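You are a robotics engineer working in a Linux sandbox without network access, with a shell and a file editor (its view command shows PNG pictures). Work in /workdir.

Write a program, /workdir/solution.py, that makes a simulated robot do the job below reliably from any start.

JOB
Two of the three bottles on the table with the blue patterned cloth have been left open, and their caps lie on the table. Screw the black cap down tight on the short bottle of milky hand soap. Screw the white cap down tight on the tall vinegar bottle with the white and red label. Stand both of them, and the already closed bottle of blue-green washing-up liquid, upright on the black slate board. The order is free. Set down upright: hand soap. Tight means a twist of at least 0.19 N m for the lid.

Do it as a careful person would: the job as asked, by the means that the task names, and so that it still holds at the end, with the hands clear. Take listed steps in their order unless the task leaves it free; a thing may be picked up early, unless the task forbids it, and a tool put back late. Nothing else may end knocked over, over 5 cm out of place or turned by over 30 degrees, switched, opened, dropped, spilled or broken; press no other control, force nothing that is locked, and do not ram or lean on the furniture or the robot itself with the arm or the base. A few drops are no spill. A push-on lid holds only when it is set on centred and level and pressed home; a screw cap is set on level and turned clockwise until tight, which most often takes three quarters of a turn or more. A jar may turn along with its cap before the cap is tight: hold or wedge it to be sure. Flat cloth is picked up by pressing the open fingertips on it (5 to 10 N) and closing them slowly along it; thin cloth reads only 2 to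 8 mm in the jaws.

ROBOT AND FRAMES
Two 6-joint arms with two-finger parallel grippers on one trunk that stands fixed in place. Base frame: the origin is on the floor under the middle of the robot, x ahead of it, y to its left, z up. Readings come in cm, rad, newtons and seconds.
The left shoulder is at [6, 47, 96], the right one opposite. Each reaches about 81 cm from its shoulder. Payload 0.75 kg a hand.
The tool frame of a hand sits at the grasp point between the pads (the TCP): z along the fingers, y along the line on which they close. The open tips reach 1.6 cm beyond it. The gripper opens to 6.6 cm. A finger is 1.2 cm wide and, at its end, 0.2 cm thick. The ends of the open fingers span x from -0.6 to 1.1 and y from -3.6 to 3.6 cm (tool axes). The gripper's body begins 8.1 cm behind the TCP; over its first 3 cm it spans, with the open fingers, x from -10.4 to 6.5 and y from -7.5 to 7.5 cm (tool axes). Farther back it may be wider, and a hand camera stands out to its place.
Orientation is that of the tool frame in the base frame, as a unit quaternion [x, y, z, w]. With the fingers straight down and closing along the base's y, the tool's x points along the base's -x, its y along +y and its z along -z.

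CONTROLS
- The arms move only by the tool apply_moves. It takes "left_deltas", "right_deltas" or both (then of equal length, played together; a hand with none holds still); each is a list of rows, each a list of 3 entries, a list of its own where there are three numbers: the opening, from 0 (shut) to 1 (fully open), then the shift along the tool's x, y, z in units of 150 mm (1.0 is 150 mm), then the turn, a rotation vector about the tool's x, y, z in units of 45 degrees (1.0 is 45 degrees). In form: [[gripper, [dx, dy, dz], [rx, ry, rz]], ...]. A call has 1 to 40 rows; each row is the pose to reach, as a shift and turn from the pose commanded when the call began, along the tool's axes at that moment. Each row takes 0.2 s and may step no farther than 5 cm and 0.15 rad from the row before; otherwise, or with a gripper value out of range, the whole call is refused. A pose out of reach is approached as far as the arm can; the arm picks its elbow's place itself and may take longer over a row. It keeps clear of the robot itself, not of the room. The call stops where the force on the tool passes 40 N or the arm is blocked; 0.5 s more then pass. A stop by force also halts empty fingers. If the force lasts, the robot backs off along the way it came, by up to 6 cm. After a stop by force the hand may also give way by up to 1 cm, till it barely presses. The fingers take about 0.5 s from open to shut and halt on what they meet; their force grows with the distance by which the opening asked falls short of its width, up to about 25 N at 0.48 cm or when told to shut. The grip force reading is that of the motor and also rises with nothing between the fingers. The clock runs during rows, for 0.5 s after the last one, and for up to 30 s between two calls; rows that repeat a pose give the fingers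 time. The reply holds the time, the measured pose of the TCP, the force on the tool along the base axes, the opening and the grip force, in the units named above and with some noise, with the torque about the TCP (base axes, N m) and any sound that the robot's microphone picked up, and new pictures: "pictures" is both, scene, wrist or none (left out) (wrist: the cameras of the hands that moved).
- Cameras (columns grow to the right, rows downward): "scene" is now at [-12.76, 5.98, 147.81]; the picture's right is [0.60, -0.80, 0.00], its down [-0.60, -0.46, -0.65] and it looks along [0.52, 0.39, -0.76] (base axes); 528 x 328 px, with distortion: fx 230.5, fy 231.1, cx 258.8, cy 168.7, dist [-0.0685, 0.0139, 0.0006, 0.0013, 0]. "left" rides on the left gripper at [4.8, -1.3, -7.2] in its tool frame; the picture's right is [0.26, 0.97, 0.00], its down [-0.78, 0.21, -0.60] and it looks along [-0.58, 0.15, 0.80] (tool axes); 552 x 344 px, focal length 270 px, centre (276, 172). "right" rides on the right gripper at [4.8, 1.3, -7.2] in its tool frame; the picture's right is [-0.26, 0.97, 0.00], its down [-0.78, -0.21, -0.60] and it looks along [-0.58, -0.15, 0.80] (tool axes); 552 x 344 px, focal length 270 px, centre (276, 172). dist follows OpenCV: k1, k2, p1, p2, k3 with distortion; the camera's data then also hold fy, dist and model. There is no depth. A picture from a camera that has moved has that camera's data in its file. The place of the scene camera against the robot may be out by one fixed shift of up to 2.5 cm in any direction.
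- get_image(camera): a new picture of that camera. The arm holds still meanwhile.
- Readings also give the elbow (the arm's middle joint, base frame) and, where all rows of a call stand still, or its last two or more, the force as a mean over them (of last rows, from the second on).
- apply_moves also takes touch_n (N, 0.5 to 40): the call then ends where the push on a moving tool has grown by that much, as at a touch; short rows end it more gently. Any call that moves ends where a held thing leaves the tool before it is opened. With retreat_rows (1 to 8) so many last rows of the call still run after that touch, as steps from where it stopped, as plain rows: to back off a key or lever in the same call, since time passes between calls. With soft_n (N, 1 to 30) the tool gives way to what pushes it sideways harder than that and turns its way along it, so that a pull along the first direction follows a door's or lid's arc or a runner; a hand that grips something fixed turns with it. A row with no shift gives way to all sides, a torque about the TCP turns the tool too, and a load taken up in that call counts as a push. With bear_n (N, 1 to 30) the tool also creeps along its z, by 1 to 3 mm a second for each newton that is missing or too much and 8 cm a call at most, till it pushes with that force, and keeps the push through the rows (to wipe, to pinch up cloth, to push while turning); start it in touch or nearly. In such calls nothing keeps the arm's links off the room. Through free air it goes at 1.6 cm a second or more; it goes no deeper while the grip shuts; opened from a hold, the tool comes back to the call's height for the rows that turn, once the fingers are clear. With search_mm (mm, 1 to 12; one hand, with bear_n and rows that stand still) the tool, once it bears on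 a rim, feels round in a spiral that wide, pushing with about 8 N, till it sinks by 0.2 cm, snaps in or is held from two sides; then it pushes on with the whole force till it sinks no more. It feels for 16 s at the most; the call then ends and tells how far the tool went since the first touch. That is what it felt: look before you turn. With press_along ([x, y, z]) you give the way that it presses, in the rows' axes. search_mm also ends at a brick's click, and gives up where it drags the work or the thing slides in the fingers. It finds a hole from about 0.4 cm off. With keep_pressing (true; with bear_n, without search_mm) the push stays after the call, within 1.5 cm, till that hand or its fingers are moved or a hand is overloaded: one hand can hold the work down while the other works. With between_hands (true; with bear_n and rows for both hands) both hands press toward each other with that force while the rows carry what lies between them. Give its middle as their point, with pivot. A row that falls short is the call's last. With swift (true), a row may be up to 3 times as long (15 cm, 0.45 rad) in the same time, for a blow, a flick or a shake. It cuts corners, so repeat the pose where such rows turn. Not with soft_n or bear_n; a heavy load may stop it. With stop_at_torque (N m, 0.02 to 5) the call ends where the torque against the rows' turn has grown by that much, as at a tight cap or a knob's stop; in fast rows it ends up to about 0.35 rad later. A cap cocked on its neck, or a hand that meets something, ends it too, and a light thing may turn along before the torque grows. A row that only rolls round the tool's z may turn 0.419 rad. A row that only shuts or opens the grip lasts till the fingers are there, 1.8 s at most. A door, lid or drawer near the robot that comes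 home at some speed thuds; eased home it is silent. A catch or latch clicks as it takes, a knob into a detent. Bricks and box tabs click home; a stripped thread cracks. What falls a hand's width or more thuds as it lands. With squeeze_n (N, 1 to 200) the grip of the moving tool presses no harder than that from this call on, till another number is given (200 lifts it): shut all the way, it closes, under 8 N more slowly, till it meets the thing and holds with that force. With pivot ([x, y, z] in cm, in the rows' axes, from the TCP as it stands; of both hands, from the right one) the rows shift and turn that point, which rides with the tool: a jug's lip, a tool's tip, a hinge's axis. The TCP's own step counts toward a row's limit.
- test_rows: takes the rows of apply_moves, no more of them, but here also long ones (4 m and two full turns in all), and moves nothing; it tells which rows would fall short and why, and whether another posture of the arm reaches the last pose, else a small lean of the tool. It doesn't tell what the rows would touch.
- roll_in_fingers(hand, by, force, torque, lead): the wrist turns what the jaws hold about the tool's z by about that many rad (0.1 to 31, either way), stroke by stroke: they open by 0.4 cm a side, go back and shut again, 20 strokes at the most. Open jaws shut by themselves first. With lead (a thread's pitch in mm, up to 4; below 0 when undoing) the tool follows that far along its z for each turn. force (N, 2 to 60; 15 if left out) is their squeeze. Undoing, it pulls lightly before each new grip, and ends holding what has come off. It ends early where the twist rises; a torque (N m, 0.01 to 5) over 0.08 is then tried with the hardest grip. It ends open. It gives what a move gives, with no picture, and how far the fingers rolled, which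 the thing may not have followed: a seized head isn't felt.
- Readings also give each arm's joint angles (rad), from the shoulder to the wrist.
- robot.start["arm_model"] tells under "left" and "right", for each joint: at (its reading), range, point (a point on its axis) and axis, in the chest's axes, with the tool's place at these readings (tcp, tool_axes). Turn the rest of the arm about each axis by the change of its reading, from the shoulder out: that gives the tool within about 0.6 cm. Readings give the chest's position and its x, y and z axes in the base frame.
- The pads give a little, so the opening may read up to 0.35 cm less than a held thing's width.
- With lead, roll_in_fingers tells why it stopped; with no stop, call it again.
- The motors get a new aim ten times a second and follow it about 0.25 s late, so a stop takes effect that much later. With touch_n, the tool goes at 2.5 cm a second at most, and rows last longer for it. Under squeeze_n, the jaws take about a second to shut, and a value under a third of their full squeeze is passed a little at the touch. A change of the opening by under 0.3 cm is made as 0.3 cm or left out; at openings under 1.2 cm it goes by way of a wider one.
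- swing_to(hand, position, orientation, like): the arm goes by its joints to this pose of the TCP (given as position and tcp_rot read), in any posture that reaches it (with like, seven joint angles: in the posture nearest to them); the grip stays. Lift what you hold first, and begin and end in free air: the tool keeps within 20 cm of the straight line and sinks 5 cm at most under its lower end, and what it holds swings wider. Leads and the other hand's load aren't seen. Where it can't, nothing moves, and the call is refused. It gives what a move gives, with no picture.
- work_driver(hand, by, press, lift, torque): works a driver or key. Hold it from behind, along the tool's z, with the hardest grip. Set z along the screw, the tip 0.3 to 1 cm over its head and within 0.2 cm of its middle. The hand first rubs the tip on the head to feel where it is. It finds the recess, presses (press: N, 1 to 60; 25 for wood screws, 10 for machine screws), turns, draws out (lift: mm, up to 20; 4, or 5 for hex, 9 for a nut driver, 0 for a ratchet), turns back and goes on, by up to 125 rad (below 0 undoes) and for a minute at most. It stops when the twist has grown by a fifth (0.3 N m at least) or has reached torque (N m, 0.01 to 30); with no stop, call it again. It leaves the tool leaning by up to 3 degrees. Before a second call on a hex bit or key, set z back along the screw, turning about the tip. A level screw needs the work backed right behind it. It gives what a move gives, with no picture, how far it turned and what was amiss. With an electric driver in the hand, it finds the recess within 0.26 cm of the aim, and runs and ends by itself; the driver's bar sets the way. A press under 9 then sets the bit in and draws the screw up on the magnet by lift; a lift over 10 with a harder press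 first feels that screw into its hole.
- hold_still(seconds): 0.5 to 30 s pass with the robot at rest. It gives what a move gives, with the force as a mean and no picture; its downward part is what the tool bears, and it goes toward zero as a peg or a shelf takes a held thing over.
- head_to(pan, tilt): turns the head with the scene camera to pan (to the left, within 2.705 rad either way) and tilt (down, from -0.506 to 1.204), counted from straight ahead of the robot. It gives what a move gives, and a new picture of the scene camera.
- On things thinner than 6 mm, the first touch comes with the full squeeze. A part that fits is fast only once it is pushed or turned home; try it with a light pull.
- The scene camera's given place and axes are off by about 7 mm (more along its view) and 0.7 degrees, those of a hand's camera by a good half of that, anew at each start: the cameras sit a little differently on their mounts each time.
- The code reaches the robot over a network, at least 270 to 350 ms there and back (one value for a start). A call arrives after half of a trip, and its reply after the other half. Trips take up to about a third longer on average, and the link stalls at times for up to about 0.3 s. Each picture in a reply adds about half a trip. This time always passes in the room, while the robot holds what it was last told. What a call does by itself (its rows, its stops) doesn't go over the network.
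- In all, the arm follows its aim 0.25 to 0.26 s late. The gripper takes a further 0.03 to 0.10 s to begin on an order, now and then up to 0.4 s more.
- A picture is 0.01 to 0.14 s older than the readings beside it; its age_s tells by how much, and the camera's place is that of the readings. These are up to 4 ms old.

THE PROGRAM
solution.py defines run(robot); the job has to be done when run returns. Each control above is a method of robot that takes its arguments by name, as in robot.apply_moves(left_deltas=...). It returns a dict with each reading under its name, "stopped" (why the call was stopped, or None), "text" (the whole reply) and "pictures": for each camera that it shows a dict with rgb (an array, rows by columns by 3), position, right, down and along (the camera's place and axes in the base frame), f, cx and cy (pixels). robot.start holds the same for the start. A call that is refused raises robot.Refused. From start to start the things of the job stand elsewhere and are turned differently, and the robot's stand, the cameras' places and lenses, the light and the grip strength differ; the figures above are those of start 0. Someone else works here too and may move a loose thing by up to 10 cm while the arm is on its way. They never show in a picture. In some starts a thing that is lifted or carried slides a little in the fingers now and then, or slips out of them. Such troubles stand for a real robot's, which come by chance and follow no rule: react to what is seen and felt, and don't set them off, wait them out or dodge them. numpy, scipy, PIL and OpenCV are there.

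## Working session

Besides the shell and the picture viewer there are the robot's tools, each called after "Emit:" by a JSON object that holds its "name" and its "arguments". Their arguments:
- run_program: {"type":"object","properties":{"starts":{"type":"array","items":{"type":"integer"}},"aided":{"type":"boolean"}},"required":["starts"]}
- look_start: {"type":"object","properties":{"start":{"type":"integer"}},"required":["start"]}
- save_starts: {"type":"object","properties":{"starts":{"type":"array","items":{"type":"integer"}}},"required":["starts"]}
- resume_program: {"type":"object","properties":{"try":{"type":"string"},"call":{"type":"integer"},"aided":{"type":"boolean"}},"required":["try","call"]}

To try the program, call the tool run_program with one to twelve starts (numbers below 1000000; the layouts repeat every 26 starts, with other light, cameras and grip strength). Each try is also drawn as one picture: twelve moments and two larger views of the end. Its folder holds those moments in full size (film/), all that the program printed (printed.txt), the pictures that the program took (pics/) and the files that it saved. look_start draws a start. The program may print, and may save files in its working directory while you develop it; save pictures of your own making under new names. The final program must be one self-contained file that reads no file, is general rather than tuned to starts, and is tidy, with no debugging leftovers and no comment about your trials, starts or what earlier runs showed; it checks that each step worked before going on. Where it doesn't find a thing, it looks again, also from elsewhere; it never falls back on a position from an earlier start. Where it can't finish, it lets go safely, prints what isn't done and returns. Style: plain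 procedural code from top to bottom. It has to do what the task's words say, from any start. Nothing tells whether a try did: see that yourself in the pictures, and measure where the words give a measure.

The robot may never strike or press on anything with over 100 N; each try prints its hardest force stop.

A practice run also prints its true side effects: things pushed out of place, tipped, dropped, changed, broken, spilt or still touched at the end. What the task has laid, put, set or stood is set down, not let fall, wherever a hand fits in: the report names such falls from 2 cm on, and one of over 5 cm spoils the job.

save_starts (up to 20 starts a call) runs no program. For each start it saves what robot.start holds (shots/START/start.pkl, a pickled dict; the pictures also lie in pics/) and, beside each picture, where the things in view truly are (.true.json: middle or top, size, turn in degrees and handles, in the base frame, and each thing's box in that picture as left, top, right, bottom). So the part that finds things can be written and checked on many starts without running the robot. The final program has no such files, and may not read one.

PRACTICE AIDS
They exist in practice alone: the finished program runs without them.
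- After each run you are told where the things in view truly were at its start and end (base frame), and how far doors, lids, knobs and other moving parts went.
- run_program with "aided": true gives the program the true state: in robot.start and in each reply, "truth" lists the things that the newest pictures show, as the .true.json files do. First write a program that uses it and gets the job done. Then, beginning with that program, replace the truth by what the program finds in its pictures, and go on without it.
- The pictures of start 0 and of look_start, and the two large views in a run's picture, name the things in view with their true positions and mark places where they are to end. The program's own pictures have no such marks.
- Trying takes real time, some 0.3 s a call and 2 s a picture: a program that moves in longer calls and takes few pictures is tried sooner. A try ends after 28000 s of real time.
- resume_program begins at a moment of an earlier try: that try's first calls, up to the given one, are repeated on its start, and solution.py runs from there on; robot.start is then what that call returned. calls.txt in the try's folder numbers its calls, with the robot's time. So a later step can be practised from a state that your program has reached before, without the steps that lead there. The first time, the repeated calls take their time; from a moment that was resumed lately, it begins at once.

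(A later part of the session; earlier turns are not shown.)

View /workdir/runs/032_start46/film.png

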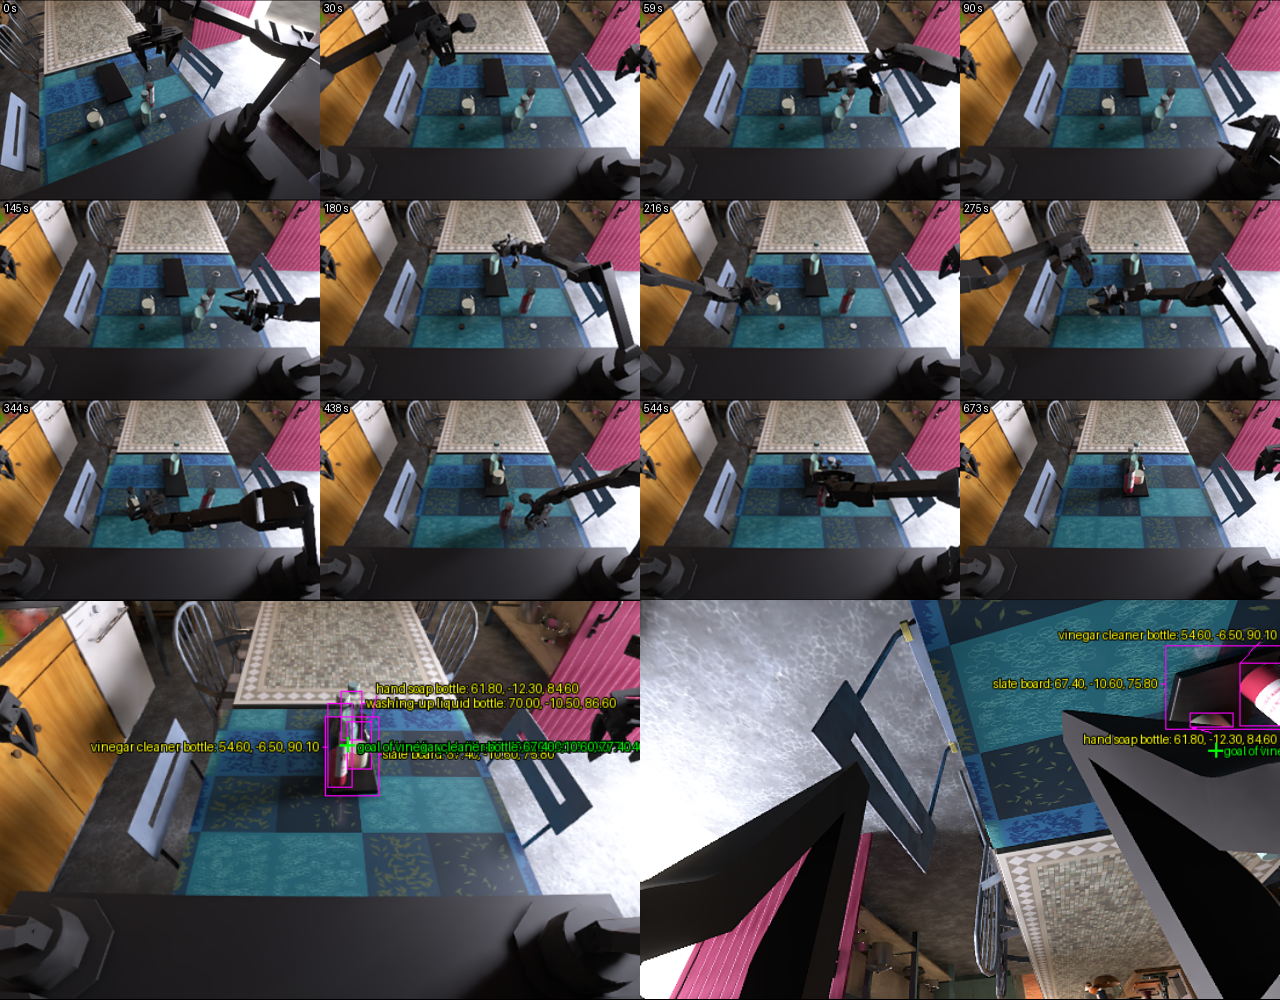

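```bash
cd /workdir; cat runs/032_start39/printed.txt | cut -c1-260
```

```text
[35 106s] shared [1812 1360  907 1290 1668 1410 2266 2111 1412 1216 2055 1615 1539 2001] 
[35 106s] calibrated True 6.00 75.07 
[35 106s] slate [59.5  6. ] 0.00 0.80 
[35 106s] found hand soap [37.31 19.24 75.07] 0.69 -9.94 
[35 106s] found vinegar [37.63 -8.88 75.07] 0.56 -10.88 
[35 106s] found washing-up liquid [33.63  1.41 75.07] 0.56 -13.17 
[35 106s] found black cap [27.23 22.03 75.07] 0.81 -17.27 
[35 106s] found white cap [ 27.61 -11.85  75.07] 0.72 -16.89 
[35 106s] caps [('black cap', array([27.23, 22.03, 75.07]), np.float32(3.908656)), ('white cap', array([ 27.61, -11.85,  75.07]), np.float32(5.5048385))] 
== checkpoint 35 located
[35 106s] move washing-up liquid left 0.30 [33.63  1.41 -2.27] [66.63  5.91 -0.87] 32.36 
[37 138s] confirm washing-up liquid [ 0.03  0.1  -0.  ] 0.74 2 [ 0.03  0.1  -0.  ] 0.74 
[39 141s] confirm washing-up liquid [-0.02  0.1  -0.  ] 0.68 2 [-0.02  0.1  -0.  ] 0.68 
[41 146s] gripped washing-up liquid 2.51 [-0.05 -0.05 17.97] 
[44 152s] carry washing-up liquid 2.51 [ 0.11 -0.   -0.05] 
[45 155s] carry washing-up liquid 2.51 [-0.25  0.06  0.7 ] 
[46 157s] carry washing-up liquid 2.51 [ 0.08  0.23 -0.2 ] 
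[47 159s] carry washing-up liquid 2.51 [ 0.01 -0.04  0.06] 
[49 162s]   descended [-0.04 -0.03  0.15] 
[50 164s] down washing-up liquid [ 0.21  0.07 -0.32] 2.51 
[53 170s] confirm washing-up liquid [ 0.06 -0.26  0.  ] 0.48 2 [ 1.28 -1.04  0.  ] 0.52 
== checkpoint 53 step
[54 177s] work cost hand soap inf 11.10 
[54 177s] move hand soap left 0.30 [37.31 19.24 -2.09] [37.31 14.74 -2.09] 11.10 
[56 186s] confirm hand soap [ 0.02  0.02 -0.  ] 0.96 1 [ 0.02  0.02 -0.  ] 0.96 
[58 188s] confirm hand soap [-0.04 -0.03 -0.  ] 0.91 1 [-0.05 -0.02 -0.  ] 0.90 
[60 193s] gripped hand soap 2.13 [-0.    0.05 14.32] 
   [62] stopped: stopped in row 4 (left hand): the held thing left the tool; the commanded pose is now the measured one
Trouble: the hand soap has slipped out of the left hand.
[62 197s] trouble  
[101 323s] slate [59.5  6. ] 0.00 0.71 
[101 323s]    before [0.71] 
[101 323s] found hand soap [37.05 19.3  75.07] 0.58 -10.00 
[101 323s] found vinegar [37.64 -8.82 75.07] 0.48 -10.82 
[101 323s] found washing-up liquid [67.    5.88 76.87] 0.35 2.58 
[101 323s] found black cap [ 27.63 -11.9   75.07] 0.81 -16.87 
[101 323s] found white cap [27.1  22.11 75.07] 0.72 -17.40 
[101 323s] caps [('black cap', array([27.1 , 22.11, 75.07]), np.float32(4.002257)), ('white cap', array([ 27.63, -11.9 ,  75.07]), np.float32(5.4502845))] 
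== checkpoint 101 located
[101 323s] work cost hand soap inf 11.90 
[101 323s] move hand soap left 0.30 [37.05 19.3  -2.09] [37.05 14.8  -2.09] 11.90 
[103 347s] confirm hand soap [ 0.02 -0.02 -0.  ] 0.98 1 [ 0.03 -0.02 -0.  ] 0.98 
[105 350s] confirm hand soap [-0.05 -0.07 -0.  ] 0.92 1 [-0.03 -0.07 -0.  ] 0.91 
[108 356s] gripped hand soap 2.13 [-0.12 -0.06 14.15] 
[110 360s] carry hand soap 2.13 [0.05 0.23 0.17] 
[112 364s]   descended [-0.08 -0.07 -0.01] 
[113 366s] down hand soap [-0.1  -0.04 -0.16] 2.13 
[116 372s] confirm hand soap [0.   0.08 0.  ] 0.94 1 [0.   0.08 0.  ] 0.94 
== checkpoint 116 step
[117 377s] work cost hand soap 9.97 None 
[117 377s] cap hand soap left 
[119 382s] confirm black cap [ 0.04 -0.01  0.  ] 1.00 1 [ 0.04 -0.01  0.  ] 1.00 
[124 389s]   descended [-0.02  0.1   0.01] 
[125 391s] gripped black cap 2.81 [ 0.12 -0.08  1.84] 
[129 408s] confirm hand soap [-0.12  0.    0.  ] 0.71 1 [-0.12  0.    0.  ] 0.71 
[131 411s] confirm hand soap [-0.11  0.06  0.  ] 0.76 1 [-0.11  0.06  0.  ] 0.76 
[133 415s] gripped hand soap 6.16 [-0.25 -0.22  7.61] 
== checkpoint 133 held
[135 418s] held cap [ 0.01  0.02 -0.02 -0.  ] 0.73 
[135 418s] top hand soap [-0.03  0.14 -0.19 -0.  ] 0.60 
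[139 424s]   descended [ 0.02 -0.03 -0.01] 
[140 427s] set hand soap [ 0.12 -0.1   0.77]  
[143 432s] top hand soap [0.24 0.05 0.21 0.  ] 0.70 
[143 432s] cap on neck hand soap  
[147 439s]   descended [ 0.05 -0.01 -0.07] 
[148 440s] regripped hand soap 2.77 
   [149] stopped: stopped in row 34 (left hand): the torque grew by the amount asked; the commanded pose is now the measured one
[152 455s] tighten [0.37 0.44 0.68] 2.77 
[152 455s] turned hand soap 4.78 True [ 0.03 -0.01 16.09]  
== checkpoint 156 step
[158 478s] move hand soap left 0.30 [37.16 14.95 -0.7 ] [56.66  5.95 -0.17] 12.01 
[160 490s] confirm hand soap [-0.18  0.07  0.  ] 0.76 2 [-0.25  0.11  0.  ] 0.78 
[162 493s] confirm hand soap [-0.2   0.07  0.  ] 0.73 2 [-0.2   0.08  0.  ] 0.73 
[164 497s] gripped hand soap 2.62 [ 0.    0.08 15.32] 
[166 502s] carry hand soap 2.62 [-0.06  0.05  0.09] 
[167 505s] carry hand soap 2.62 [-0.02 -0.1  -0.01] 
[169 508s]   descended [ 0.16 -0.14  0.4 ] 
[170 510s] down hand soap [ 0.2  -0.27 -0.06] 2.62 
[173 517s] confirm hand soap [ 0.17 -0.28  0.  ] 0.77 2 [ 0.19 -0.28  0.  ] 0.79 
== checkpoint 173 step
[174 524s] work cost vinegar inf 10.97 
[174 524s] move vinegar right 0.30 [37.64 -8.82 -0.35] [ 37.64 -14.82  -0.35] 10.97 
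[176 536s] confirm vinegar [-0.3  0.1 -0. ] 0.79 2 [-0.29  0.12 -0.  ] 0.75 
[178 539s] confirm vinegar [-0.28  0.18 -0.  ] 0.71 2 [-0.27  0.18 -0.  ] 0.72 
[181 545s] gripped vinegar 2.09 [ 0.04 -0.14 22.59] 
[184 550s] carry vinegar 1.98 [-0.11  0.19  0.44] 
[186 553s]   descended [ 0.05 -0.    0.05] 
[187 556s] down vinegar [ 0.08  0.03 -0.05] 1.98 
[190 561s] confirm vinegar [-0.34  0.29  0.  ] 0.70 2 [-0.34  0.31  0.  ] 0.71 
== checkpoint 190 step
[191 568s] work cost vinegar 8.58 None 
[191 568s] cap vinegar right 
[193 576s] confirm white cap [ 0.08 -0.02 -0.  ] 1.00 1 [ 0.08 -0.02 -0.  ] 1.00 
[198 584s]   descended [-0.13  0.03 -0.09] 
[199 585s] gripped white cap 2.77 [-0.04 -0.07  1.71] 
[203 601s] confirm vinegar [ 0.86 -1.03  0.  ] 0.77 1 [ 0.24 -0.31  0.  ] 0.78 
[205 604s] confirm vinegar [ 1.14 -1.29  0.  ] 0.71 1 [ 0.68 -0.85  0.  ] 0.76 
[207 608s] gripped vinegar 4.79 [-0.17  0.19 14.02] 
== checkpoint 207 held
[209 610s] held cap [ 0.08 -0.02  0.16 -0.02] 0.62 
[209 610s] top vinegar [ 0.22  0.3   0.   -0.  ] 0.51 
[213 617s]   descended [ 0.01  0.   -0.17] 
[214 620s] set vinegar [0.14 0.04 0.59]  
[215 623s] set vinegar [0.57 0.02 0.77]  
[218 628s] top vinegar [ 0.01 -0.13  0.19  0.  ] 0.50 
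[218 628s] cap on neck vinegar  
[222 634s]   descended [-0.02  0.02  0.22] 
[223 635s] regripped vinegar 2.81 
   [224] stopped: stopped in row 34 (right hand): the torque grew by the amount asked; the commanded pose is now the measured one
[226 646s] tighten [0.3  0.76] 2.81 
[226 646s] turned vinegar 4.73 True [-0.21  0.01 27.37]  
== checkpoint 230 step
[232 665s] move vinegar right 0.30 [ 37.95 -14.62   1.4 ] [48.45  4.88  1.4 ] 9.69 
[234 674s] confirm vinegar [-0.12  0.03  0.  ] 0.63 2 [-0.12  0.04  0.  ] 0.63 
[236 678s] confirm vinegar [-0.12 -0.04  0.  ] 0.96 2 [-0.12 -0.04  0.  ] 0.96 
[238 682s] gripped vinegar 2.13 [ 0.09  0.08 22.8 ] 
[241 688s] carry vinegar 2.05 [-0.13 -0.02  0.33] 
[242 690s] carry vinegar 2.05 [ 0.05  0.08 -0.17] 
[244 693s]   descended [0.04 0.1  0.28] 
[245 696s] down vinegar [0.07 0.09 1.08] 2.05 
[248 701s] confirm vinegar [ 0.14 -1.09  0.  ] 0.56 2 [-0.38 -2.15  0.  ] 0.85 
Trouble: the vinegar is not where it was.
[248 701s] trouble  
[288 827s] slate [59.5  7.5] -6.00 0.45 
[288 827s]    before [0.44] 
[288 827s] found hand soap [57.01  5.31 76.87] 0.59 2.61 
[288 827s] elsewhere vinegar [48.14  2.63 76.87] 0.53 [48.28  3.22 76.87] 0.28 
[288 827s] found vinegar [48.14  2.63 76.87] 0.53 0.63 
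[288 827s] found washing-up liquid [67.21  5.9  76.87] 0.29 2.60 
Done.
real 1688 [(218, 1399), (70, 150)]
```

```bash
cd /workdir/dev; wc -l p*.py devhook.py; cat build.sh; cat p0_head.py p1_kin.py p2_motion.py
```

```text
   35 p0_head.py
  116 p1_kin.py
  109 p2_motion.py
  191 p3_vision.py
  231 p4_detect.py
  351 p5_plan.py
  454 p6_act.py
   21 probe1.py
   13 probe2.py
   11 probe3.py
   18 probe4.py
   18 probe5.py
   18 probe6.py
   28 probelib.py
   55 probelib2.py
   62 devhook.py
 1731 total
#!/bin/sh
cd /workdir/dev; cat p0_head.py p1_kin.py p2_motion.py p3_vision.py p4_detect.py p5_plan.py p6_act.py devhook.py "$@" > ../solution.py; python3 -m py_compile ../solution.py
"""Cap two open bottles and stand all three bottles on the slate board.

Lengths are in cm and angles in rad. The hand cameras are located against the pattern of the
table cloth, which calibrates the joints; all later poses are true poses in the base frame.
"""
import cv2
import numpy as np
from scipy import ndimage, sparse, spatial
from scipy.sparse import csgraph
from scipy.spatial.transform import Rotation

HANDS = ("left", "right")
SIDE = {"left": 1, "right": -1}
OTHER = {"left": "right", "right": "left"}
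DOWN = np.pi / 2
UP = np.array([0.0, 0.0, 1.0])
TABLE = 74.9
CLOTH_WIDTH = 80
OPEN = 6.6
ATTEMPTS = 6

state = {}
arms = {}
things = {}

# Corners of a finger in the tool's axes, from its inner face outward, with a small margin.
FINGER = np.array([[x, y, z] for x, z, out in ((-0.8, 1.9, 0.5), (0.8, 1.9, 0.5), (-0.9, -1.0, 2.0),
                                              (-2.2, -5.0, 3.5), (2.2, -3.0, 3.5))
                   for y in (-0.2, out)])
# An arm's calibration: joint offsets, tilt and shift of its base, shift and turn of its camera.
CALIBRATION_SPREAD = np.r_[[0.012] * 3, [0.06] * 3, [0.005] * 2, [0.12] * 3, [0.4] * 3, [0.005] * 3]
AS_READ = np.zeros(len(CALIBRATION_SPREAD))
SLACK = np.r_[[0.04] * 3, [0.0015] * 3]
# How far the aim of each joint has to lead it before it moves.
FRICTION = np.array([0.0015, 0.015, 0.003, 0.001, 0.003, 0.0005])


# ---------------------------------------------------------------- kinematics

def turn(axis, angle):
    """Rotation matrices about one coordinate axis."""
    angle = np.asarray(angle, float)
    i, j = (axis + 1) % 3, (axis + 2) % 3
    m = np.zeros(angle.shape + (3, 3))
    m[..., axis, axis] = 1
    m[..., i, i] = m[..., j, j] = np.cos(angle)
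    m[..., j, i] = np.sin(angle)
    m[..., i, j] = -m[..., j, i]
    return m


def rot_exp(vector):
    return Rotation.from_rotvec(vector).as_matrix()


def rot_log(matrix):
    return Rotation.from_matrix(matrix).as_rotvec()


def slopes(function, size, step=1e-4):
    value = function(np.zeros(size))
    return value, np.stack([(function(step * e) - value) / step for e in np.eye(size)], -1)


def tool_axes(yaw, pitch, roll=0.0):
    """Fingers pointing along yaw and down by pitch; a roll of pi puts the camera on top."""
    return turn(2, yaw) @ turn(1, DOWN + np.asarray(pitch)) @ turn(2, roll)


def set_up_arm(hand, start):
    model = start["arm_model"][hand]
    points = np.array(model["point"]) + start["chest position"]
    shoulder, elbow, wrist = points[1], points[3], points[5]
    at = model["at"]
    radial = np.array([np.cos(at[0]), -SIDE[hand] * np.sin(at[0]), 0.0])
    upper = elbow - shoulder
    limits = np.delete(np.array(model["range"]), 2, axis=0)
    arms[hand] = {
        "shoulder": shoulder,
        "links": (np.linalg.norm(upper), np.linalg.norm(wrist - elbow),
                  np.linalg.norm(np.array(model["tcp"]) - model["point"][5])),
        "crank": np.arctan2(upper @ radial, upper[2]) - at[1],
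        "low": limits[:, 0], "high": limits[:, 1],
        "calibration": AS_READ, "lead": np.zeros(6), "grip": 1.0, "load": None,
    }
    tcp, tool = tool_pose(hand)
    place, axes = given_pose(start["pictures"][hand])
    arms[hand]["mount"] = tool.T @ (place - tcp), tool.T @ axes


def base_of(hand, calibration=None):
    """The shoulder's place and the axes of the arm's base."""
    calibration = arms[hand]["calibration"] if calibration is None else calibration
    return arms[hand]["shoulder"] + calibration[8:11], turn(0, calibration[6]) @ turn(1, calibration[7])


def forward(hand, q, calibration=None):
    """TCP, tool axes, elbow and wrist for joint angles q (..., 6)."""
    arm, sign = arms[hand], -SIDE[hand]
    upper, fore, tool = arm["links"]
    shoulder, base = base_of(hand, calibration)
    waist = base @ turn(2, sign * q[..., 0])
    elbow = shoulder + upper * (waist @ turn(1, q[..., 1] + arm["crank"]))[..., 2]
    forearm = waist @ turn(1, q[..., 1] + q[..., 2])
    wrist = elbow + fore * forearm[..., 2]
    axes = forearm @ turn(2, sign * q[..., 3]) @ turn(1, q[..., 4]) @ turn(2, sign * q[..., 5])
    return wrist + tool * axes[..., 2], axes, elbow, wrist


def inverse(hand, position, axes):
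    """Joint angles, elbow up and wrist bent forward; NaN where the pose is out of reach."""
    arm, sign = arms[hand], -SIDE[hand]
    upper, fore, tool = arm["links"]
    shoulder, base = base_of(hand)
    w = (np.asarray(position, float) - tool * axes[..., 2] - shoulder) @ base
    waist = np.arctan2(w[..., 1], w[..., 0])
    cosine = ((w ** 2).sum(-1) - upper ** 2 - fore ** 2) / (2 * upper * fore)
    bend = np.arccos(np.where(np.abs(cosine) < 1, cosine, np.nan))
    lean = (np.arctan2(np.hypot(w[..., 0], w[..., 1]), w[..., 2])
            - np.arctan2(fore * np.sin(bend), upper + fore * np.cos(bend)))
    m = np.swapaxes(base @ turn(2, waist) @ turn(1, lean + bend), -1, -2) @ axes
    return np.stack([sign * waist, lean - arm["crank"], bend + arm["crank"],
                     sign * np.arctan2(m[..., 1, 2], m[..., 0, 2]),
                     np.arccos(np.clip(m[..., 2, 2], -1, 1)),
                     sign * np.arctan2(m[..., 2, 1], -m[..., 2, 0])], -1)


def given_pose(picture):
    axes = np.array([picture["right"], picture["down"], picture["along"]], float).T
    return np.array(picture["position"], float), Rotation.from_matrix(axes).as_matrix()


def read_joints(hand):
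    """The joint readings, refined by the finer reading of the TCP's position."""
    q = np.delete(state["reply"][hand + "_joint angles"], 2)
    position, slope = slopes(lambda step: forward(hand, q + step, AS_READ)[0], 6)
    return q + np.linalg.pinv(slope, 0.02) @ (state["reply"][hand + "_position"] - position)


def joints(hand):
    """The true joint angles."""
    return read_joints(hand) + arms[hand]["calibration"][:6]


def tool_pose(hand):
    """The true pose of the TCP."""
    return forward(hand, joints(hand))[:2]


def finger_gap(hand):
    return state["reply"][hand + "_finger_gap"]


# ---------------------------------------------------------------- motion

def call(control, **arguments):
    reply = getattr(state["robot"], control)(**arguments)
    if "left_position" in reply:
        state["reply"] = reply
    return reply


def apply_rows(hand, shifts, turns, **options):
    """One apply_moves call with shifts (cm) and turns (rad) in the tool's axes; True if not stopped."""
    rows = [[arms[hand]["grip"], (s / 15.0).tolist(), (t / (np.pi / 4)).tolist()]
            for s, t in zip(shifts, turns)]
    stopped = call("apply_moves", **{hand + "_deltas": rows}, **options)["stopped"]
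    if stopped:
        arms[hand]["lead"] = np.zeros(6)
    load = arms[hand]["load"]
    if load and finger_gap(hand) < 0.6:
        arms[hand]["load"] = None
        raise RuntimeError(f"the {load} has slipped out of the {hand} hand")
    return not stopped


def stand(hand, rows=1, **options):
    return apply_rows(hand, np.zeros((rows, 3)), np.zeros((rows, 3)), **options)


def set_grip(hand, opening, rows=1):
    """Open the fingers to so many cm, or shut them with 0; returns the gap that is left."""
    arms[hand]["grip"] = min(opening / OPEN, 1.0)
    stand(hand, rows)
    return finger_gap(hand)


def send(hand, path, **options):
    """Rows through joint angles as the motors count them, each aim leading by the friction."""
    arm, here = arms[hand], read_joints(hand)
    origin, frame = forward(hand, here + arm["lead"])[:2]
    aims = []
    for q, change in zip(path, np.diff(path, axis=0, prepend=here[None])):
        arm["lead"] = np.clip(arm["lead"] + np.clip(12 * change, -FRICTION, FRICTION), -FRICTION, FRICTION)
        aims.append(q + arm["lead"])
    positions, axes = forward(hand, np.array(aims))[:2]
    return apply_rows(hand, (positions - origin) @ frame, rot_log(frame.T @ axes), **options)


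def spaced(hand, path, step):
    """Resample a path of joint angles into rows of at most step cm, eased at both ends."""
    knots = np.arange(len(path))
    fine = np.linspace(0, knots[-1], 30 * len(path))
    q = np.stack([np.interp(fine, knots, column) for column in path.T], -1)
    positions, axes = forward(hand, q)[:2]
    angles = np.linalg.norm(rot_log(np.swapaxes(axes[:-1], 1, 2) @ axes[1:]), axis=1)
    lengths = np.maximum(np.linalg.norm(np.diff(positions, axis=0), axis=1) / step, angles / 0.115)
    along = np.r_[0, np.cumsum(lengths + 1e-9)]
    weights = np.ones(int(along[-1]) + 2)
    weights[[0, -1]] = 0.5
    marks = np.cumsum(weights) / weights.sum() * along[-1]
    return np.stack([np.interp(marks, along, column) for column in q.T], -1)


def follow(hand, path, step=3.5, **options):
    """Move through true joint angles; after a stop by force, go on slowly from there."""
    path = np.atleast_2d(path) - arms[hand]["calibration"][:6]
    for _ in range(3):
        path = spaced(hand, np.vstack([read_joints(hand), path]), step)
        while len(path) and send(hand, path[:40], **options):
            path = path[40:]
        if not len(path):
            return
        stand(hand, 2)
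        path = path[np.abs(path[:40] - read_joints(hand)).max(1).argmin():]
        step = min(step, 1.0)
    raise RuntimeError(f"the {hand} arm is held up on its way")


def settle(hand, q, tolerance):
    """Repeat a small move until the TCP has come within the tolerance (of x and y, and of z)."""
    aim = q - arms[hand]["calibration"][:6]
    for _ in range(5):
        error = forward(hand, q)[0] - tool_pose(hand)[0]
        if np.hypot(*error[:2]) < tolerance[0] and abs(error[2]) < tolerance[1]:
            return
        here = read_joints(hand)
        change = np.where(np.abs(aim - here) < 0.0007, 0, aim - here)
        if np.abs(change).max() > 0.06:
            follow(hand, q, 1.0)
        else:
            send(hand, here + np.outer([0.5, 1], change))


def slide(hand, position, axes, step=1.5, tolerance=None):
    """Move the TCP straight to a pose near by."""
    begin = tool_pose(hand)[0]
    path = inverse(hand, np.linspace(begin, position, 6)[1:], np.tile(axes, (5, 1, 1)))
    if not np.abs(np.diff(path, axis=0, prepend=joints(hand)[None])).max() < 1.0:
        raise RuntimeError(f"the {hand} arm does not reach that far")
    follow(hand, path, step)
    if tolerance:
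        settle(hand, path[-1], tolerance)


def descend(hand, position, axes, heights):
    """Come down on a point in steps: no joint turns back, so each step can make up for the last."""
    for height in heights:
        follow(hand, inverse(hand, position + height * UP, axes), 0.7)
    note('  descended', tool_pose(hand)[0] - position - height * UP)
```

```bash
cd /workdir/dev; cat p3_vision.py p4_detect.py
```

```text
# ---------------------------------------------------------------- cameras and calibration

def new_view(reply, camera):
    """A picture with its camera's pose, and a mask that leaves out the fingers."""
    picture = reply["pictures"][camera]
    lens = np.array([[picture["f"], 0, picture["cx"] - 0.5],
                     [0, picture.get("fy", picture["f"]), picture["cy"] - 0.5], [0, 0, 1.0]])
    rgb = np.ascontiguousarray(picture["rgb"], np.uint8)
    mask = np.full(rgb.shape[:2], 255, np.uint8)
    if picture.get("dist") is not None:
        rgb, mask = (cv2.undistort(a, lens, np.array(picture["dist"])) for a in (rgb, mask))
    view = {"camera": camera, "rgb": rgb, "mask": mask, "lens": lens, "log": None}
    if camera == "scene":
        view["t"], view["R"] = given_pose(picture)
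        return view
    view["q"] = read_joints(camera)
    view["t"], view["R"] = camera_pose(view, arms[camera]["calibration"])
    tcp, tool = tool_pose(camera)
    for side in (-1, 1):
        corners = (FINGER + [0, finger_gap(camera) / 2, 0]) * [1, side, 1]
        view = masked(view, tcp + corners @ tool.T)
    if not arms[camera]["calibration"].any():
        view["mask"] = cv2.erode(view["mask"], np.ones((21, 21)))
    return view


def masked(view, points):
    """The view without what lies within the outline of these points."""
    pixels = np.clip(project(view, points), -3000, 3000).astype(np.int32)
    return {**view, "mask": cv2.fillConvexPoly(view["mask"].copy(), cv2.convexHull(pixels), 0), "log": None}


def camera_pose(view, calibration):
    """Where a hand's camera is by the arm's calibrated model."""
    tcp, tool = forward(view["camera"], view["q"] + calibration[:6], calibration)[:2]
    place, axes = arms[view["camera"]]["mount"]
    return tcp + tool @ (place + calibration[11:14]), tool @ rot_exp(calibration[14:]) @ axes


def project(view, points):
    c = (np.asarray(points, float) - view["t"]) @ view["R"] @ view["lens"].T
    return c[..., :2] / np.maximum(c[..., 2:], 1e-3)


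def unproject(view, pixels, z):
    rays = np.c_[pixels, np.ones(len(pixels))] @ np.linalg.inv(view["lens"]).T @ view["R"].T
    return view["t"] + rays * ((z - view["t"][2]) / rays[:, 2:])


def nudged(view, step):
    return {**view, "t": view["t"] + step[:3], "R": rot_exp(step[3:]) @ view["R"]}


def from_above(view, image, z, box, pitch):
    """The picture as it lies on the level plane at z: columns run along x, rows along y."""
    x0, x1, y0, y1 = box
    plane = np.c_[[pitch, 0, 0], [0, pitch, 0], [x0, y0, z] - view["t"]]
    size = int((x1 - x0) / pitch) + 1, int((y1 - y0) / pitch) + 1
    homography = view["lens"] @ view["R"].T @ plane
    flags = cv2.INTER_LINEAR | cv2.WARP_INVERSE_MAP
    seen = cv2.warpPerspective(view["mask"], homography, size, flags=flags) == 255
    x, y = np.meshgrid(x0 + pitch * np.arange(size[0]) - view["t"][0],
                       y0 + pitch * np.arange(size[1]) - view["t"][1], sparse=True)
    height = view["t"][2] - z
    seen &= x * view["R"][0, 2] + y * view["R"][1, 2] > height * view["R"][2, 2]
    seen &= np.hypot(x, y) < 2.4 * height
    return cv2.warpPerspective(image, homography, size, flags=flags), seen


def cloth_box():
    return 18.0, 90.0, state["middle"] - CLOTH_WIDTH / 2 - 2, state["middle"] + CLOTH_WIDTH / 2 + 2


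def cloth_pattern(view, pitch):
    """The cloth's pattern from above, with light and shade evened out."""
    grey = cv2.cvtColor(view["rgb"], cv2.COLOR_RGB2GRAY).astype(np.float32)
    blur = 0.3 * pitch * view["lens"][0, 0] / (view["t"][2] - state["table"])
    grey, seen = from_above(view, cv2.GaussianBlur(grey, (0, 0), blur), state["table"], cloth_box(), pitch)
    weight = seen.astype(np.float32)

    def smooth(image, sigma):
        return (cv2.GaussianBlur(image * weight, (0, 0), sigma)
                / (cv2.GaussianBlur(weight, (0, 0), sigma) + 1e-4))

    grey = np.log(grey + 10)
    detail = smooth(grey, 0.7) - smooth(grey, 0.9 / pitch)
    return detail / np.sqrt(smooth(detail ** 2, 1.2 / pitch) + 0.02 ** 2) * weight, seen


def cloth_marks(view):
    """Pixels and descriptors of the marks in the cloth's pattern."""
    pitch = 0.14
    pattern, seen = cloth_pattern(view, pitch)
    image = np.clip(128 + 45 * pattern, 0, 255).astype(np.uint8)
    sift = cv2.SIFT_create(1800)
    found = sift.detect(image, cv2.erode(seen.astype(np.uint8), np.ones((9, 9))))
    found = [cv2.KeyPoint(*k.pt, k.size, 0, k.response, k.octave)
             for k in {k.pt: k for k in found}.values()]
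    if not found:
        return np.zeros((0, 2)), np.zeros((0, 128), np.float32)
    found, descriptors = sift.compute(image, found)
    places = (np.array([k.pt for k in found]) - 0.25) * pitch + cloth_box()[::2]
    return project(view, np.c_[places, np.full(len(places), state["table"])]), descriptors


def match_marks(places_a, looks_a, places_b, looks_b, reach):
    """Index pairs of marks that look alike, lie within reach and agree on one plane."""
    none = np.zeros(0, int), np.zeros(0, int)
    if min(len(places_a), len(places_b)) < 15:
        return none
    unlike = (looks_a ** 2).sum(1)[:, None] + (looks_b ** 2).sum(1) - 2 * looks_a @ looks_b.T
    a, b = places_a[:, :2].astype(np.float32), places_b[:, :2].astype(np.float32)
    unlike[(a ** 2).sum(1)[:, None] + (b ** 2).sum(1) - 2 * a @ b.T > reach ** 2] = np.inf
    j = unlike.argmin(1)
    i = np.nonzero((unlike.argmin(0)[j] == np.arange(len(j))) & (unlike.min(1) < 260 ** 2))[0]
    if len(i) < 15:
        return none
    agree = cv2.findHomography(a[i], b[j[i]], cv2.RANSAC, 0.25, maxIters=3000)[1]
    i = i[agree[:, 0] > 0] if agree is not None else i[:0]
    return (i, j[i]) if len(i) >= 15 else none


def adjust(views, pairs):
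    """Fit both arms' calibrations, the table's height and each view's small slack to the matches."""
    size = len(CALIBRATION_SPREAD)
    spread = np.r_[1.0, np.tile(CALIBRATION_SPREAD, 2), np.tile(SLACK, len(views))]
    x = np.zeros(len(spread))
    columns = [np.r_[0, 1 + size * HANDS.index(view["camera"]) + np.arange(size),
                     1 + 2 * size + 6 * k + np.arange(6)] for k, view in enumerate(views)]

    def posed(k, step=0.0):
        own = x[columns[k]] + step
        t, axes = camera_pose(views[k], own[1:-6])
        return nudged({**views[k], "t": t - own[0] * UP, "R": axes}, own[-6:])

    def transfer(a, b, pixels_a, pixels_b):
        return np.r_[project(b, unproject(a, pixels_a, TABLE)) - pixels_b,
                     project(a, unproject(b, pixels_b, TABLE)) - pixels_a].ravel()

    def offset(moved, view):
        return np.r_[moved["t"] - view["t"], rot_log(moved["R"] @ view["R"].T)]

    for width in (50, 10, 3, 1.5, 1, 1, 1):
        now = [posed(k) for k in range(len(views))]
        chain = np.zeros((len(views), 6, len(x)))
        for k, view in enumerate(now):
            chain[k][:, columns[k]] = slopes(lambda s: offset(posed(k, s), view), size + 7)[1]
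        normal, pull = np.diag(spread ** -2.0), -x / spread ** 2
        for (i, j), pixels in pairs.items():
            error, slope = slopes(
                lambda s: transfer(nudged(now[i], s[:6]), nudged(now[j], s[6:]), *pixels), 12)
            weighted = slope.T / (1 + (error / width) ** 2) / width ** 2
            link = np.vstack(chain[[i, j]])
            normal += link.T @ (weighted @ slope) @ link
            pull -= link.T @ (weighted @ error)
        x += np.linalg.solve(normal, pull)
    state["table"] = TABLE + x[0]
    for k, view in enumerate(views):
        fitted = posed(k)
        view.update(t=fitted["t"] + x[0] * UP, R=fitted["R"])
    for k, hand in enumerate(HANDS):
        arms[hand]["calibration"] = x[1 + size * k:][:size]


def calibrate(views):
    """Calibrate the arms from overlapping views of the cloth. True if enough of them matched."""
    for reach in (12.0, 1.5):
        marks = [cloth_marks(view) for view in views]
        places = [unproject(v, m[0], state["table"]) for v, m in zip(views, marks)]
        pairs, shared = {}, np.zeros(len(views))
        for a in range(len(views)):
            for b in range(a):
                i, j = match_marks(places[a], marks[a][1], places[b], marks[b][1], reach)
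                if len(i):
                    pairs[a, b] = marks[a][0][i], marks[b][0][j]
                    shared[[a, b]] += len(i)
        adjust(views, pairs)
    note('shared', shared.astype(int))
    return all(sum(count > 60 for view, count in zip(views, shared) if view["camera"] == hand) >= 4
               for hand in HANDS)


def find_cloth(view):
    """The y of the blue cloth's middle in the scene camera's picture, or None."""
    rgb, seen = from_above(view, view["rgb"], TABLE, (25, 80, -90, 90), 1.0)
    rgb = cv2.blur(rgb, (3, 3)).astype(float) + 5
    blue = (seen & (rgb[..., 0] < 0.7 * rgb[..., 1:].mean(-1))).mean(1)
    shares = ndimage.uniform_filter1d(blue, CLOTH_WIDTH, mode="constant")
    return shares.argmax() - 90.0 if shares.max() > 0.35 else None


# ---------------------------------------------------------------- finding things

# Colours as ranges of log brightness and of log red over green, and the most log blue over green.
DARK = (2.0, 4.4, -0.2, 0.4, 0.5)
GREY = (2.0, 6.0, -0.2, 0.4, 0.3)
CREAM = (4.0, 6.0, -0.15, 0.28, 0.16)
PALE = (3.7, 6.0, -0.38, 0.2, 0.1)
RED_OR_LABEL = (2.5, 6.0, -0.15, 2.0, 0.5)
# What shows of each thing: upright cylinders as two half widths, bottom, top and colour.
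LOOKS = {
    "hand soap": [((3.1, 3.1), 0.2, 6.2, CREAM)],
    "vinegar": [((2.45, 2.45), 0.2, 9.2, RED_OR_LABEL), ((1.5, 1.5), 24.8, 25.2, CREAM)],
    "washing-up liquid": [((3.7, 2.2), 0.3, 9.5, PALE), ((1.5, 1.5), 18.5, 20.1, PALE)],
    "black cap": [((1.5, 1.5), 0, 1.6, GREY)],
    "white cap": [((1.5, 1.5), 0, 1.6, GREY)],
}
ROUND = np.linspace(-np.pi, np.pi, 24, endpoint=False) + np.pi / 24


def colours_at(view, points):
    """Log colours where the points fall in the picture; NaN where they are hidden."""
    if view["log"] is None:
        view["log"] = np.log(cv2.GaussianBlur(view["rgb"].astype(np.float32), (0, 0), 0.6) + 6)
        view["log"][view["mask"] < 255] = np.nan
    pixels = project(view, points).astype(np.float32)
    return cv2.remap(view["log"], pixels, None, cv2.INTER_LINEAR, borderValue=(np.nan,) * 3)


def in_sight(view, point):
    return bool(np.isfinite(colours_at(view, point[None, None])).all())


def likeness(colours, colour):
    red, green, blue = np.moveaxis(colours, -1, 0)
    margins = [(green - colour[0]) / 0.4, (colour[1] - green) / 0.4, (red - green - colour[2]) / 0.1,
               (colour[3] - red + green) / 0.1, (colour[4] - blue + green) / 0.1]
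    return np.clip(np.min(margins, axis=0) + 0.7, 0, 1)


def contrast(a, b):
    d = a - b
    return np.tanh((d[..., 1] / 0.4) ** 2 + ((d[..., 0] - d[..., 1:].mean(-1)) / 0.25) ** 2)


def outline(view, feet, shape, bottom, top):
    """The outline of an upright cylinder on each foot, as spokes from its axis and their heights.

    shape is the matrix that takes a unit circle to the cylinder's section."""
    toward = (view["t"] - feet)[:, :2] @ np.linalg.inv(shape).T
    flank = np.arccos(np.minimum(1 / np.linalg.norm(toward, axis=1, keepdims=True), 1))
    angles, heights = ROUND + 0 * flank, np.where(np.abs(ROUND) < flank, bottom, top)
    if top - bottom > 2:
        rungs = np.where(flank > 0.8, np.linspace(bottom, top, 6)[1:-1], top)
        angles = np.c_[angles, flank + 0 * rungs, -flank + 0 * rungs]
        heights = np.c_[heights, rungs, rungs]
    angles = angles + np.arctan2(toward[:, 1:], toward[:, :1])
    return np.stack([np.cos(angles), np.sin(angles)], -1) @ np.r_[shape, [[0, 0]]].T, heights[..., None] * UP


def support(view, feet, shape, bottom, top, colour, reach):
    """For each foot: the share of a cylinder's outline that the picture bears out, and that it shows."""
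    spokes, heights = outline(view, feet, shape, bottom, top)
    points = feet[:, None] + spokes + heights
    normals = spokes / np.linalg.norm(spokes, axis=-1, keepdims=True)
    pixel = np.linalg.norm(points - view["t"], axis=-1, keepdims=True) / view["lens"][0, 0]
    step = normals * np.maximum(reach, 1.3 * pixel)
    outside = colours_at(view, points + step)
    if top - bottom < 2:
        points = feet[:, None] + spokes + top * UP
    core = colours_at(view, points - 0.7 * spokes)
    if top - bottom < 1:
        # So low a cylinder is the ring round an open neck, whose core is clear.
        inside = colours_at(view, points - 0.15 * normals)
        fit = likeness(inside, colour) * contrast(inside, core)
    else:
        inside = colours_at(view, points - step)
        fit = likeness(inside, colour) * likeness(core, colour)
    fit *= contrast(inside, outside)
    seen = np.isfinite(fit).mean(1)
    return np.nan_to_num(fit).mean(1) ** 2 / (seen + 1e-6), seen


def part_scores(views, feet, part, reach):
    """How well the pictures bear out a cylinder on each foot; an oval one is tried in all turns."""
    widths, best = part[0], 0.0
    for yaw in np.linspace(0, np.pi, 1 if widths[0] == widths[1] else 9, endpoint=False):
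        shape = turn(2, yaw)[:2, :2] * widths
        shown, seen = np.sum([support(view, feet, shape, *part[1:], reach) for view in views], axis=0)
        best = np.maximum(best, shown / np.maximum(seen + 0.12 * (len(views) - 1), 0.6))
    return best


def scores(views, feet, parts, reach):
    """How well the pictures bear out a thing on each foot: its body, and its top where that shows."""
    body = part_scores(views, feet, parts[0], reach)
    return np.sqrt(body * (0.2 + part_scores(views, feet, parts[1], reach))) if parts[1:] else body


def grid(centre, half, step):
    x, y = np.meshgrid(*(c + np.arange(-h, h + 1e-6, step) for c, h in zip(centre, half)))
    return np.c_[x.ravel(), y.ravel(), np.zeros(x.size)]


def looks_of(name):
    if name in state["capped"] and name in CAP_OF:
        return [LOOKS[name][0], ((1.5, 1.5), MOUTH[name] - 1.2, MOUTH[name] + 0.4, GREY)]
    return LOOKS[name]


def best_foot(parts, views, feet):
    """The likeliest of the feet for a thing with these parts, refined, and its score."""
    feet = feet + floor_at(feet)[:, None] * UP
    if len(views) > 2 and len(feet) > 4000:
        tops = np.array([likeness(colours_at(view, feet[None] + parts[0][2] * UP), parts[0][3])[0]
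                         for view in views])
        feet = feet[np.argsort(-np.nansum(tops, 0) / (np.isfinite(tops).sum(0) + 1))[:4000]]
    feet = feet[np.argsort(-scores(views, feet, parts, 0.3))[:len(feet) // 80 + 1]]
    feet = (feet[:, None] + grid((0, 0), (0.15, 0.15), 0.15)).reshape(-1, 3)
    rough = scores(views, feet, parts, 0.3)
    feet = feet[rough.argmax()] + grid((0, 0), (0.4, 0.4), 0.05)
    fine = scores(views, feet, parts, 0.12)
    return feet[fine >= 0.95 * fine.max()].mean(0), rough.max()


def vacant(feet, others):
    """Those of the feet on which none of the other things stands."""
    for other in others:
        feet = feet[np.linalg.norm((feet - things[other])[:, :2], axis=1) > LOOKS[other][0][0][1] + 1]
    return feet


def find_thing(name, views, found):
    """Search the whole cloth, but favour the place where a bottle was last seen."""
    foot, score = best_foot(looks_of(name), views, vacant(grid((50, state["middle"]), (31, 36), 0.42), found))
    if name in MOUTH and name in things and np.linalg.norm(foot - things[name]) > 1.5:
        near, near_score = best_foot(looks_of(name), views, grid(things[name], (1.2, 1.2), 0.3))
        note('elsewhere', name, foot, score, near, near_score)
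        if near_score > 0.75 * score:
            return near, near_score
    return foot, score


def brightness(foot, views):
    """The middle one of the log brightnesses that the top of a cap has in the views."""
    return np.nanmedian([colours_at(view, foot[None, None] + 1.6 * UP)[..., 1] for view in views])


def hull(cylinders):
    """Points that enclose upright cylinders, given by radius and top."""
    return np.array([[radius * np.cos(a), radius * np.sin(a), z]
                     for radius, top in cylinders for z in (0, top) for a in ROUND])


def find_slate(views):
    """The pose of the slate that best covers the dark part of the cloth, or None."""
    pitch, corner = 0.5, cloth_box()[::2]
    dark, count = 0.0, 0.3
    for view in views:
        for name, foot in things.items():
            view = masked(view, foot + hull(SHAPES[name]))
        rgb, seen = from_above(view, view["rgb"], state["table"] + SLATE[2] / 2, cloth_box(), pitch)
        dark = dark + seen * (2 * likeness(np.log(cv2.GaussianBlur(rgb, (3, 3), 0) + 6.0), DARK) - 1)
        count = count + seen
    spots, yaws, matches = grid((0, 0), (20, 20), pitch)[:, :2], np.radians(np.arange(-90, 90, 1.5)), []
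    for yaw in yaws:
        gap = (np.abs(spots @ turn(2, yaw)[:2, :2]) - SLATE[:2] / 2).max(1).reshape(81, 81)
        template = np.clip(-gap / 0.3, -1, 1) * (gap < 2.5)
        matches.append(cv2.filter2D(dark / count, -1, template / np.abs(template).sum(),
                                    borderType=cv2.BORDER_CONSTANT))
    matches = np.array(matches)
    k, row, column = np.unravel_index(matches.argmax(), matches.shape)
    note('slate', np.array([column, row]) * pitch + corner, np.degrees(yaws[k]), matches.max())
    if state["slate"]:
        x, y = np.rint((state["slate"][0] - corner) / pitch).astype(int)
        note('   before', matches[yaws == state["slate"][1], y, x])
        if matches[yaws == state["slate"][1], y, x] > max(matches.max() - 0.15, 0.05):
            return state["slate"]
    return (np.array([column, row]) * pitch + corner, yaws[k]) if matches.max() > 0.25 else None


# Edges as arcs round an upright axis: radius, height, and the span of angles from the near side.
CAP_EDGES = [(1.45, 0.0, 0, 70), (1.40, 1.6, 0, 70), (1.44, 1.55, 110, 180)]
RING_EDGES = [(1.47, -0.2, 0, 80), (1.47, 0.2, 100, 180), (1.27, 0.2, 0, 80), (1.27, -0.2, 100, 180)]


def edge_strength(view, centres, axes, edges, width):
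    """How much the colour changes across the edges, for each centre and direction of the axis."""
    radius, height, angle = np.array([(r, h, sign * a) for r, h, first, last in edges for sign in (-1, 1)
                                      for a in np.radians(np.arange(first + 4, last, 8))]).T[..., None]
    across = np.cross(axes, view["t"] - centres)
    across /= np.linalg.norm(across, axis=1, keepdims=True)
    normals = np.cos(angle) * np.cross(across, axes)[:, None] + np.sin(angle) * across[:, None]
    points = centres[:, None] + height * axes[:, None] + radius * normals
    step = normals * width * np.linalg.norm(view["t"] - centres[0]) / view["lens"][0, 0]
    change = colours_at(view, points + step) - colours_at(view, points - step)
    strength = np.tanh(np.linalg.norm(change, axis=-1) / 0.6)
    return np.nansum(strength, 1) / (np.isfinite(strength).sum(1) + 10)


def fit_edges(view, centre, frame, edges, spread):
    """Fit a shift along the frame's axes and a lean about its y; returns them and the edges' strength."""
    best, spread = np.zeros(4), np.array(spread)
    for scale, width in ((1.0, 2.5), (0.3, 1.5), (0.15, 1.0), (0.08, 1.0)):
        trials = best + scale * spread * state["random"].uniform(-1, 1, (3000, 4))
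        axes = turn(1, trials[:, 3])[..., 2] @ frame.T
        strength = edge_strength(view, centre + trials[:, :3] @ frame.T, axes, edges, width)
        best = trials[(strength - 0.03 * ((trials / spread) ** 2).sum(1)).argmax()]
    return best, strength.max()


def find_held_cap(view, hand):
    """The middle of the held cap's lower rim in the tool's axes, its lean, and the view without it."""
    tcp, axes = tool_pose(hand)
    frame = axes @ turn(0, np.pi)
    fit, strength = fit_edges(view, tcp + CAP_GRIP * axes[:, 2], frame, CAP_EDGES, [0.6, 0.3, 0.5, 0.25])
    note('held cap', fit, strength)
    rim = tcp + CAP_GRIP * axes[:, 2] + frame @ fit[:3]
    return (rim - tcp) @ axes, fit[3], masked(view, rim + hull([(1.6, 1.6)]) @ (frame @ turn(1, fit[3])).T)


def find_top(view, name):
    """Refine a bottle's place by its cap or by the ring on its neck. True if that was seen."""
    below, edges = (1.1, CAP_EDGES) if name in state["capped"] else (1.95, RING_EDGES)
    centre = things[name] + (MOUTH[name] - below) * UP
    fit, strength = fit_edges(view, centre, np.eye(3), edges, [1.2, 1.2, 0.35, 0.001])
    note('top', name, fit, strength)
    if strength > 0.35:
        things[name] = things[name] + fit[:3] * [1, 1, 0]
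    return strength > 0.35
```

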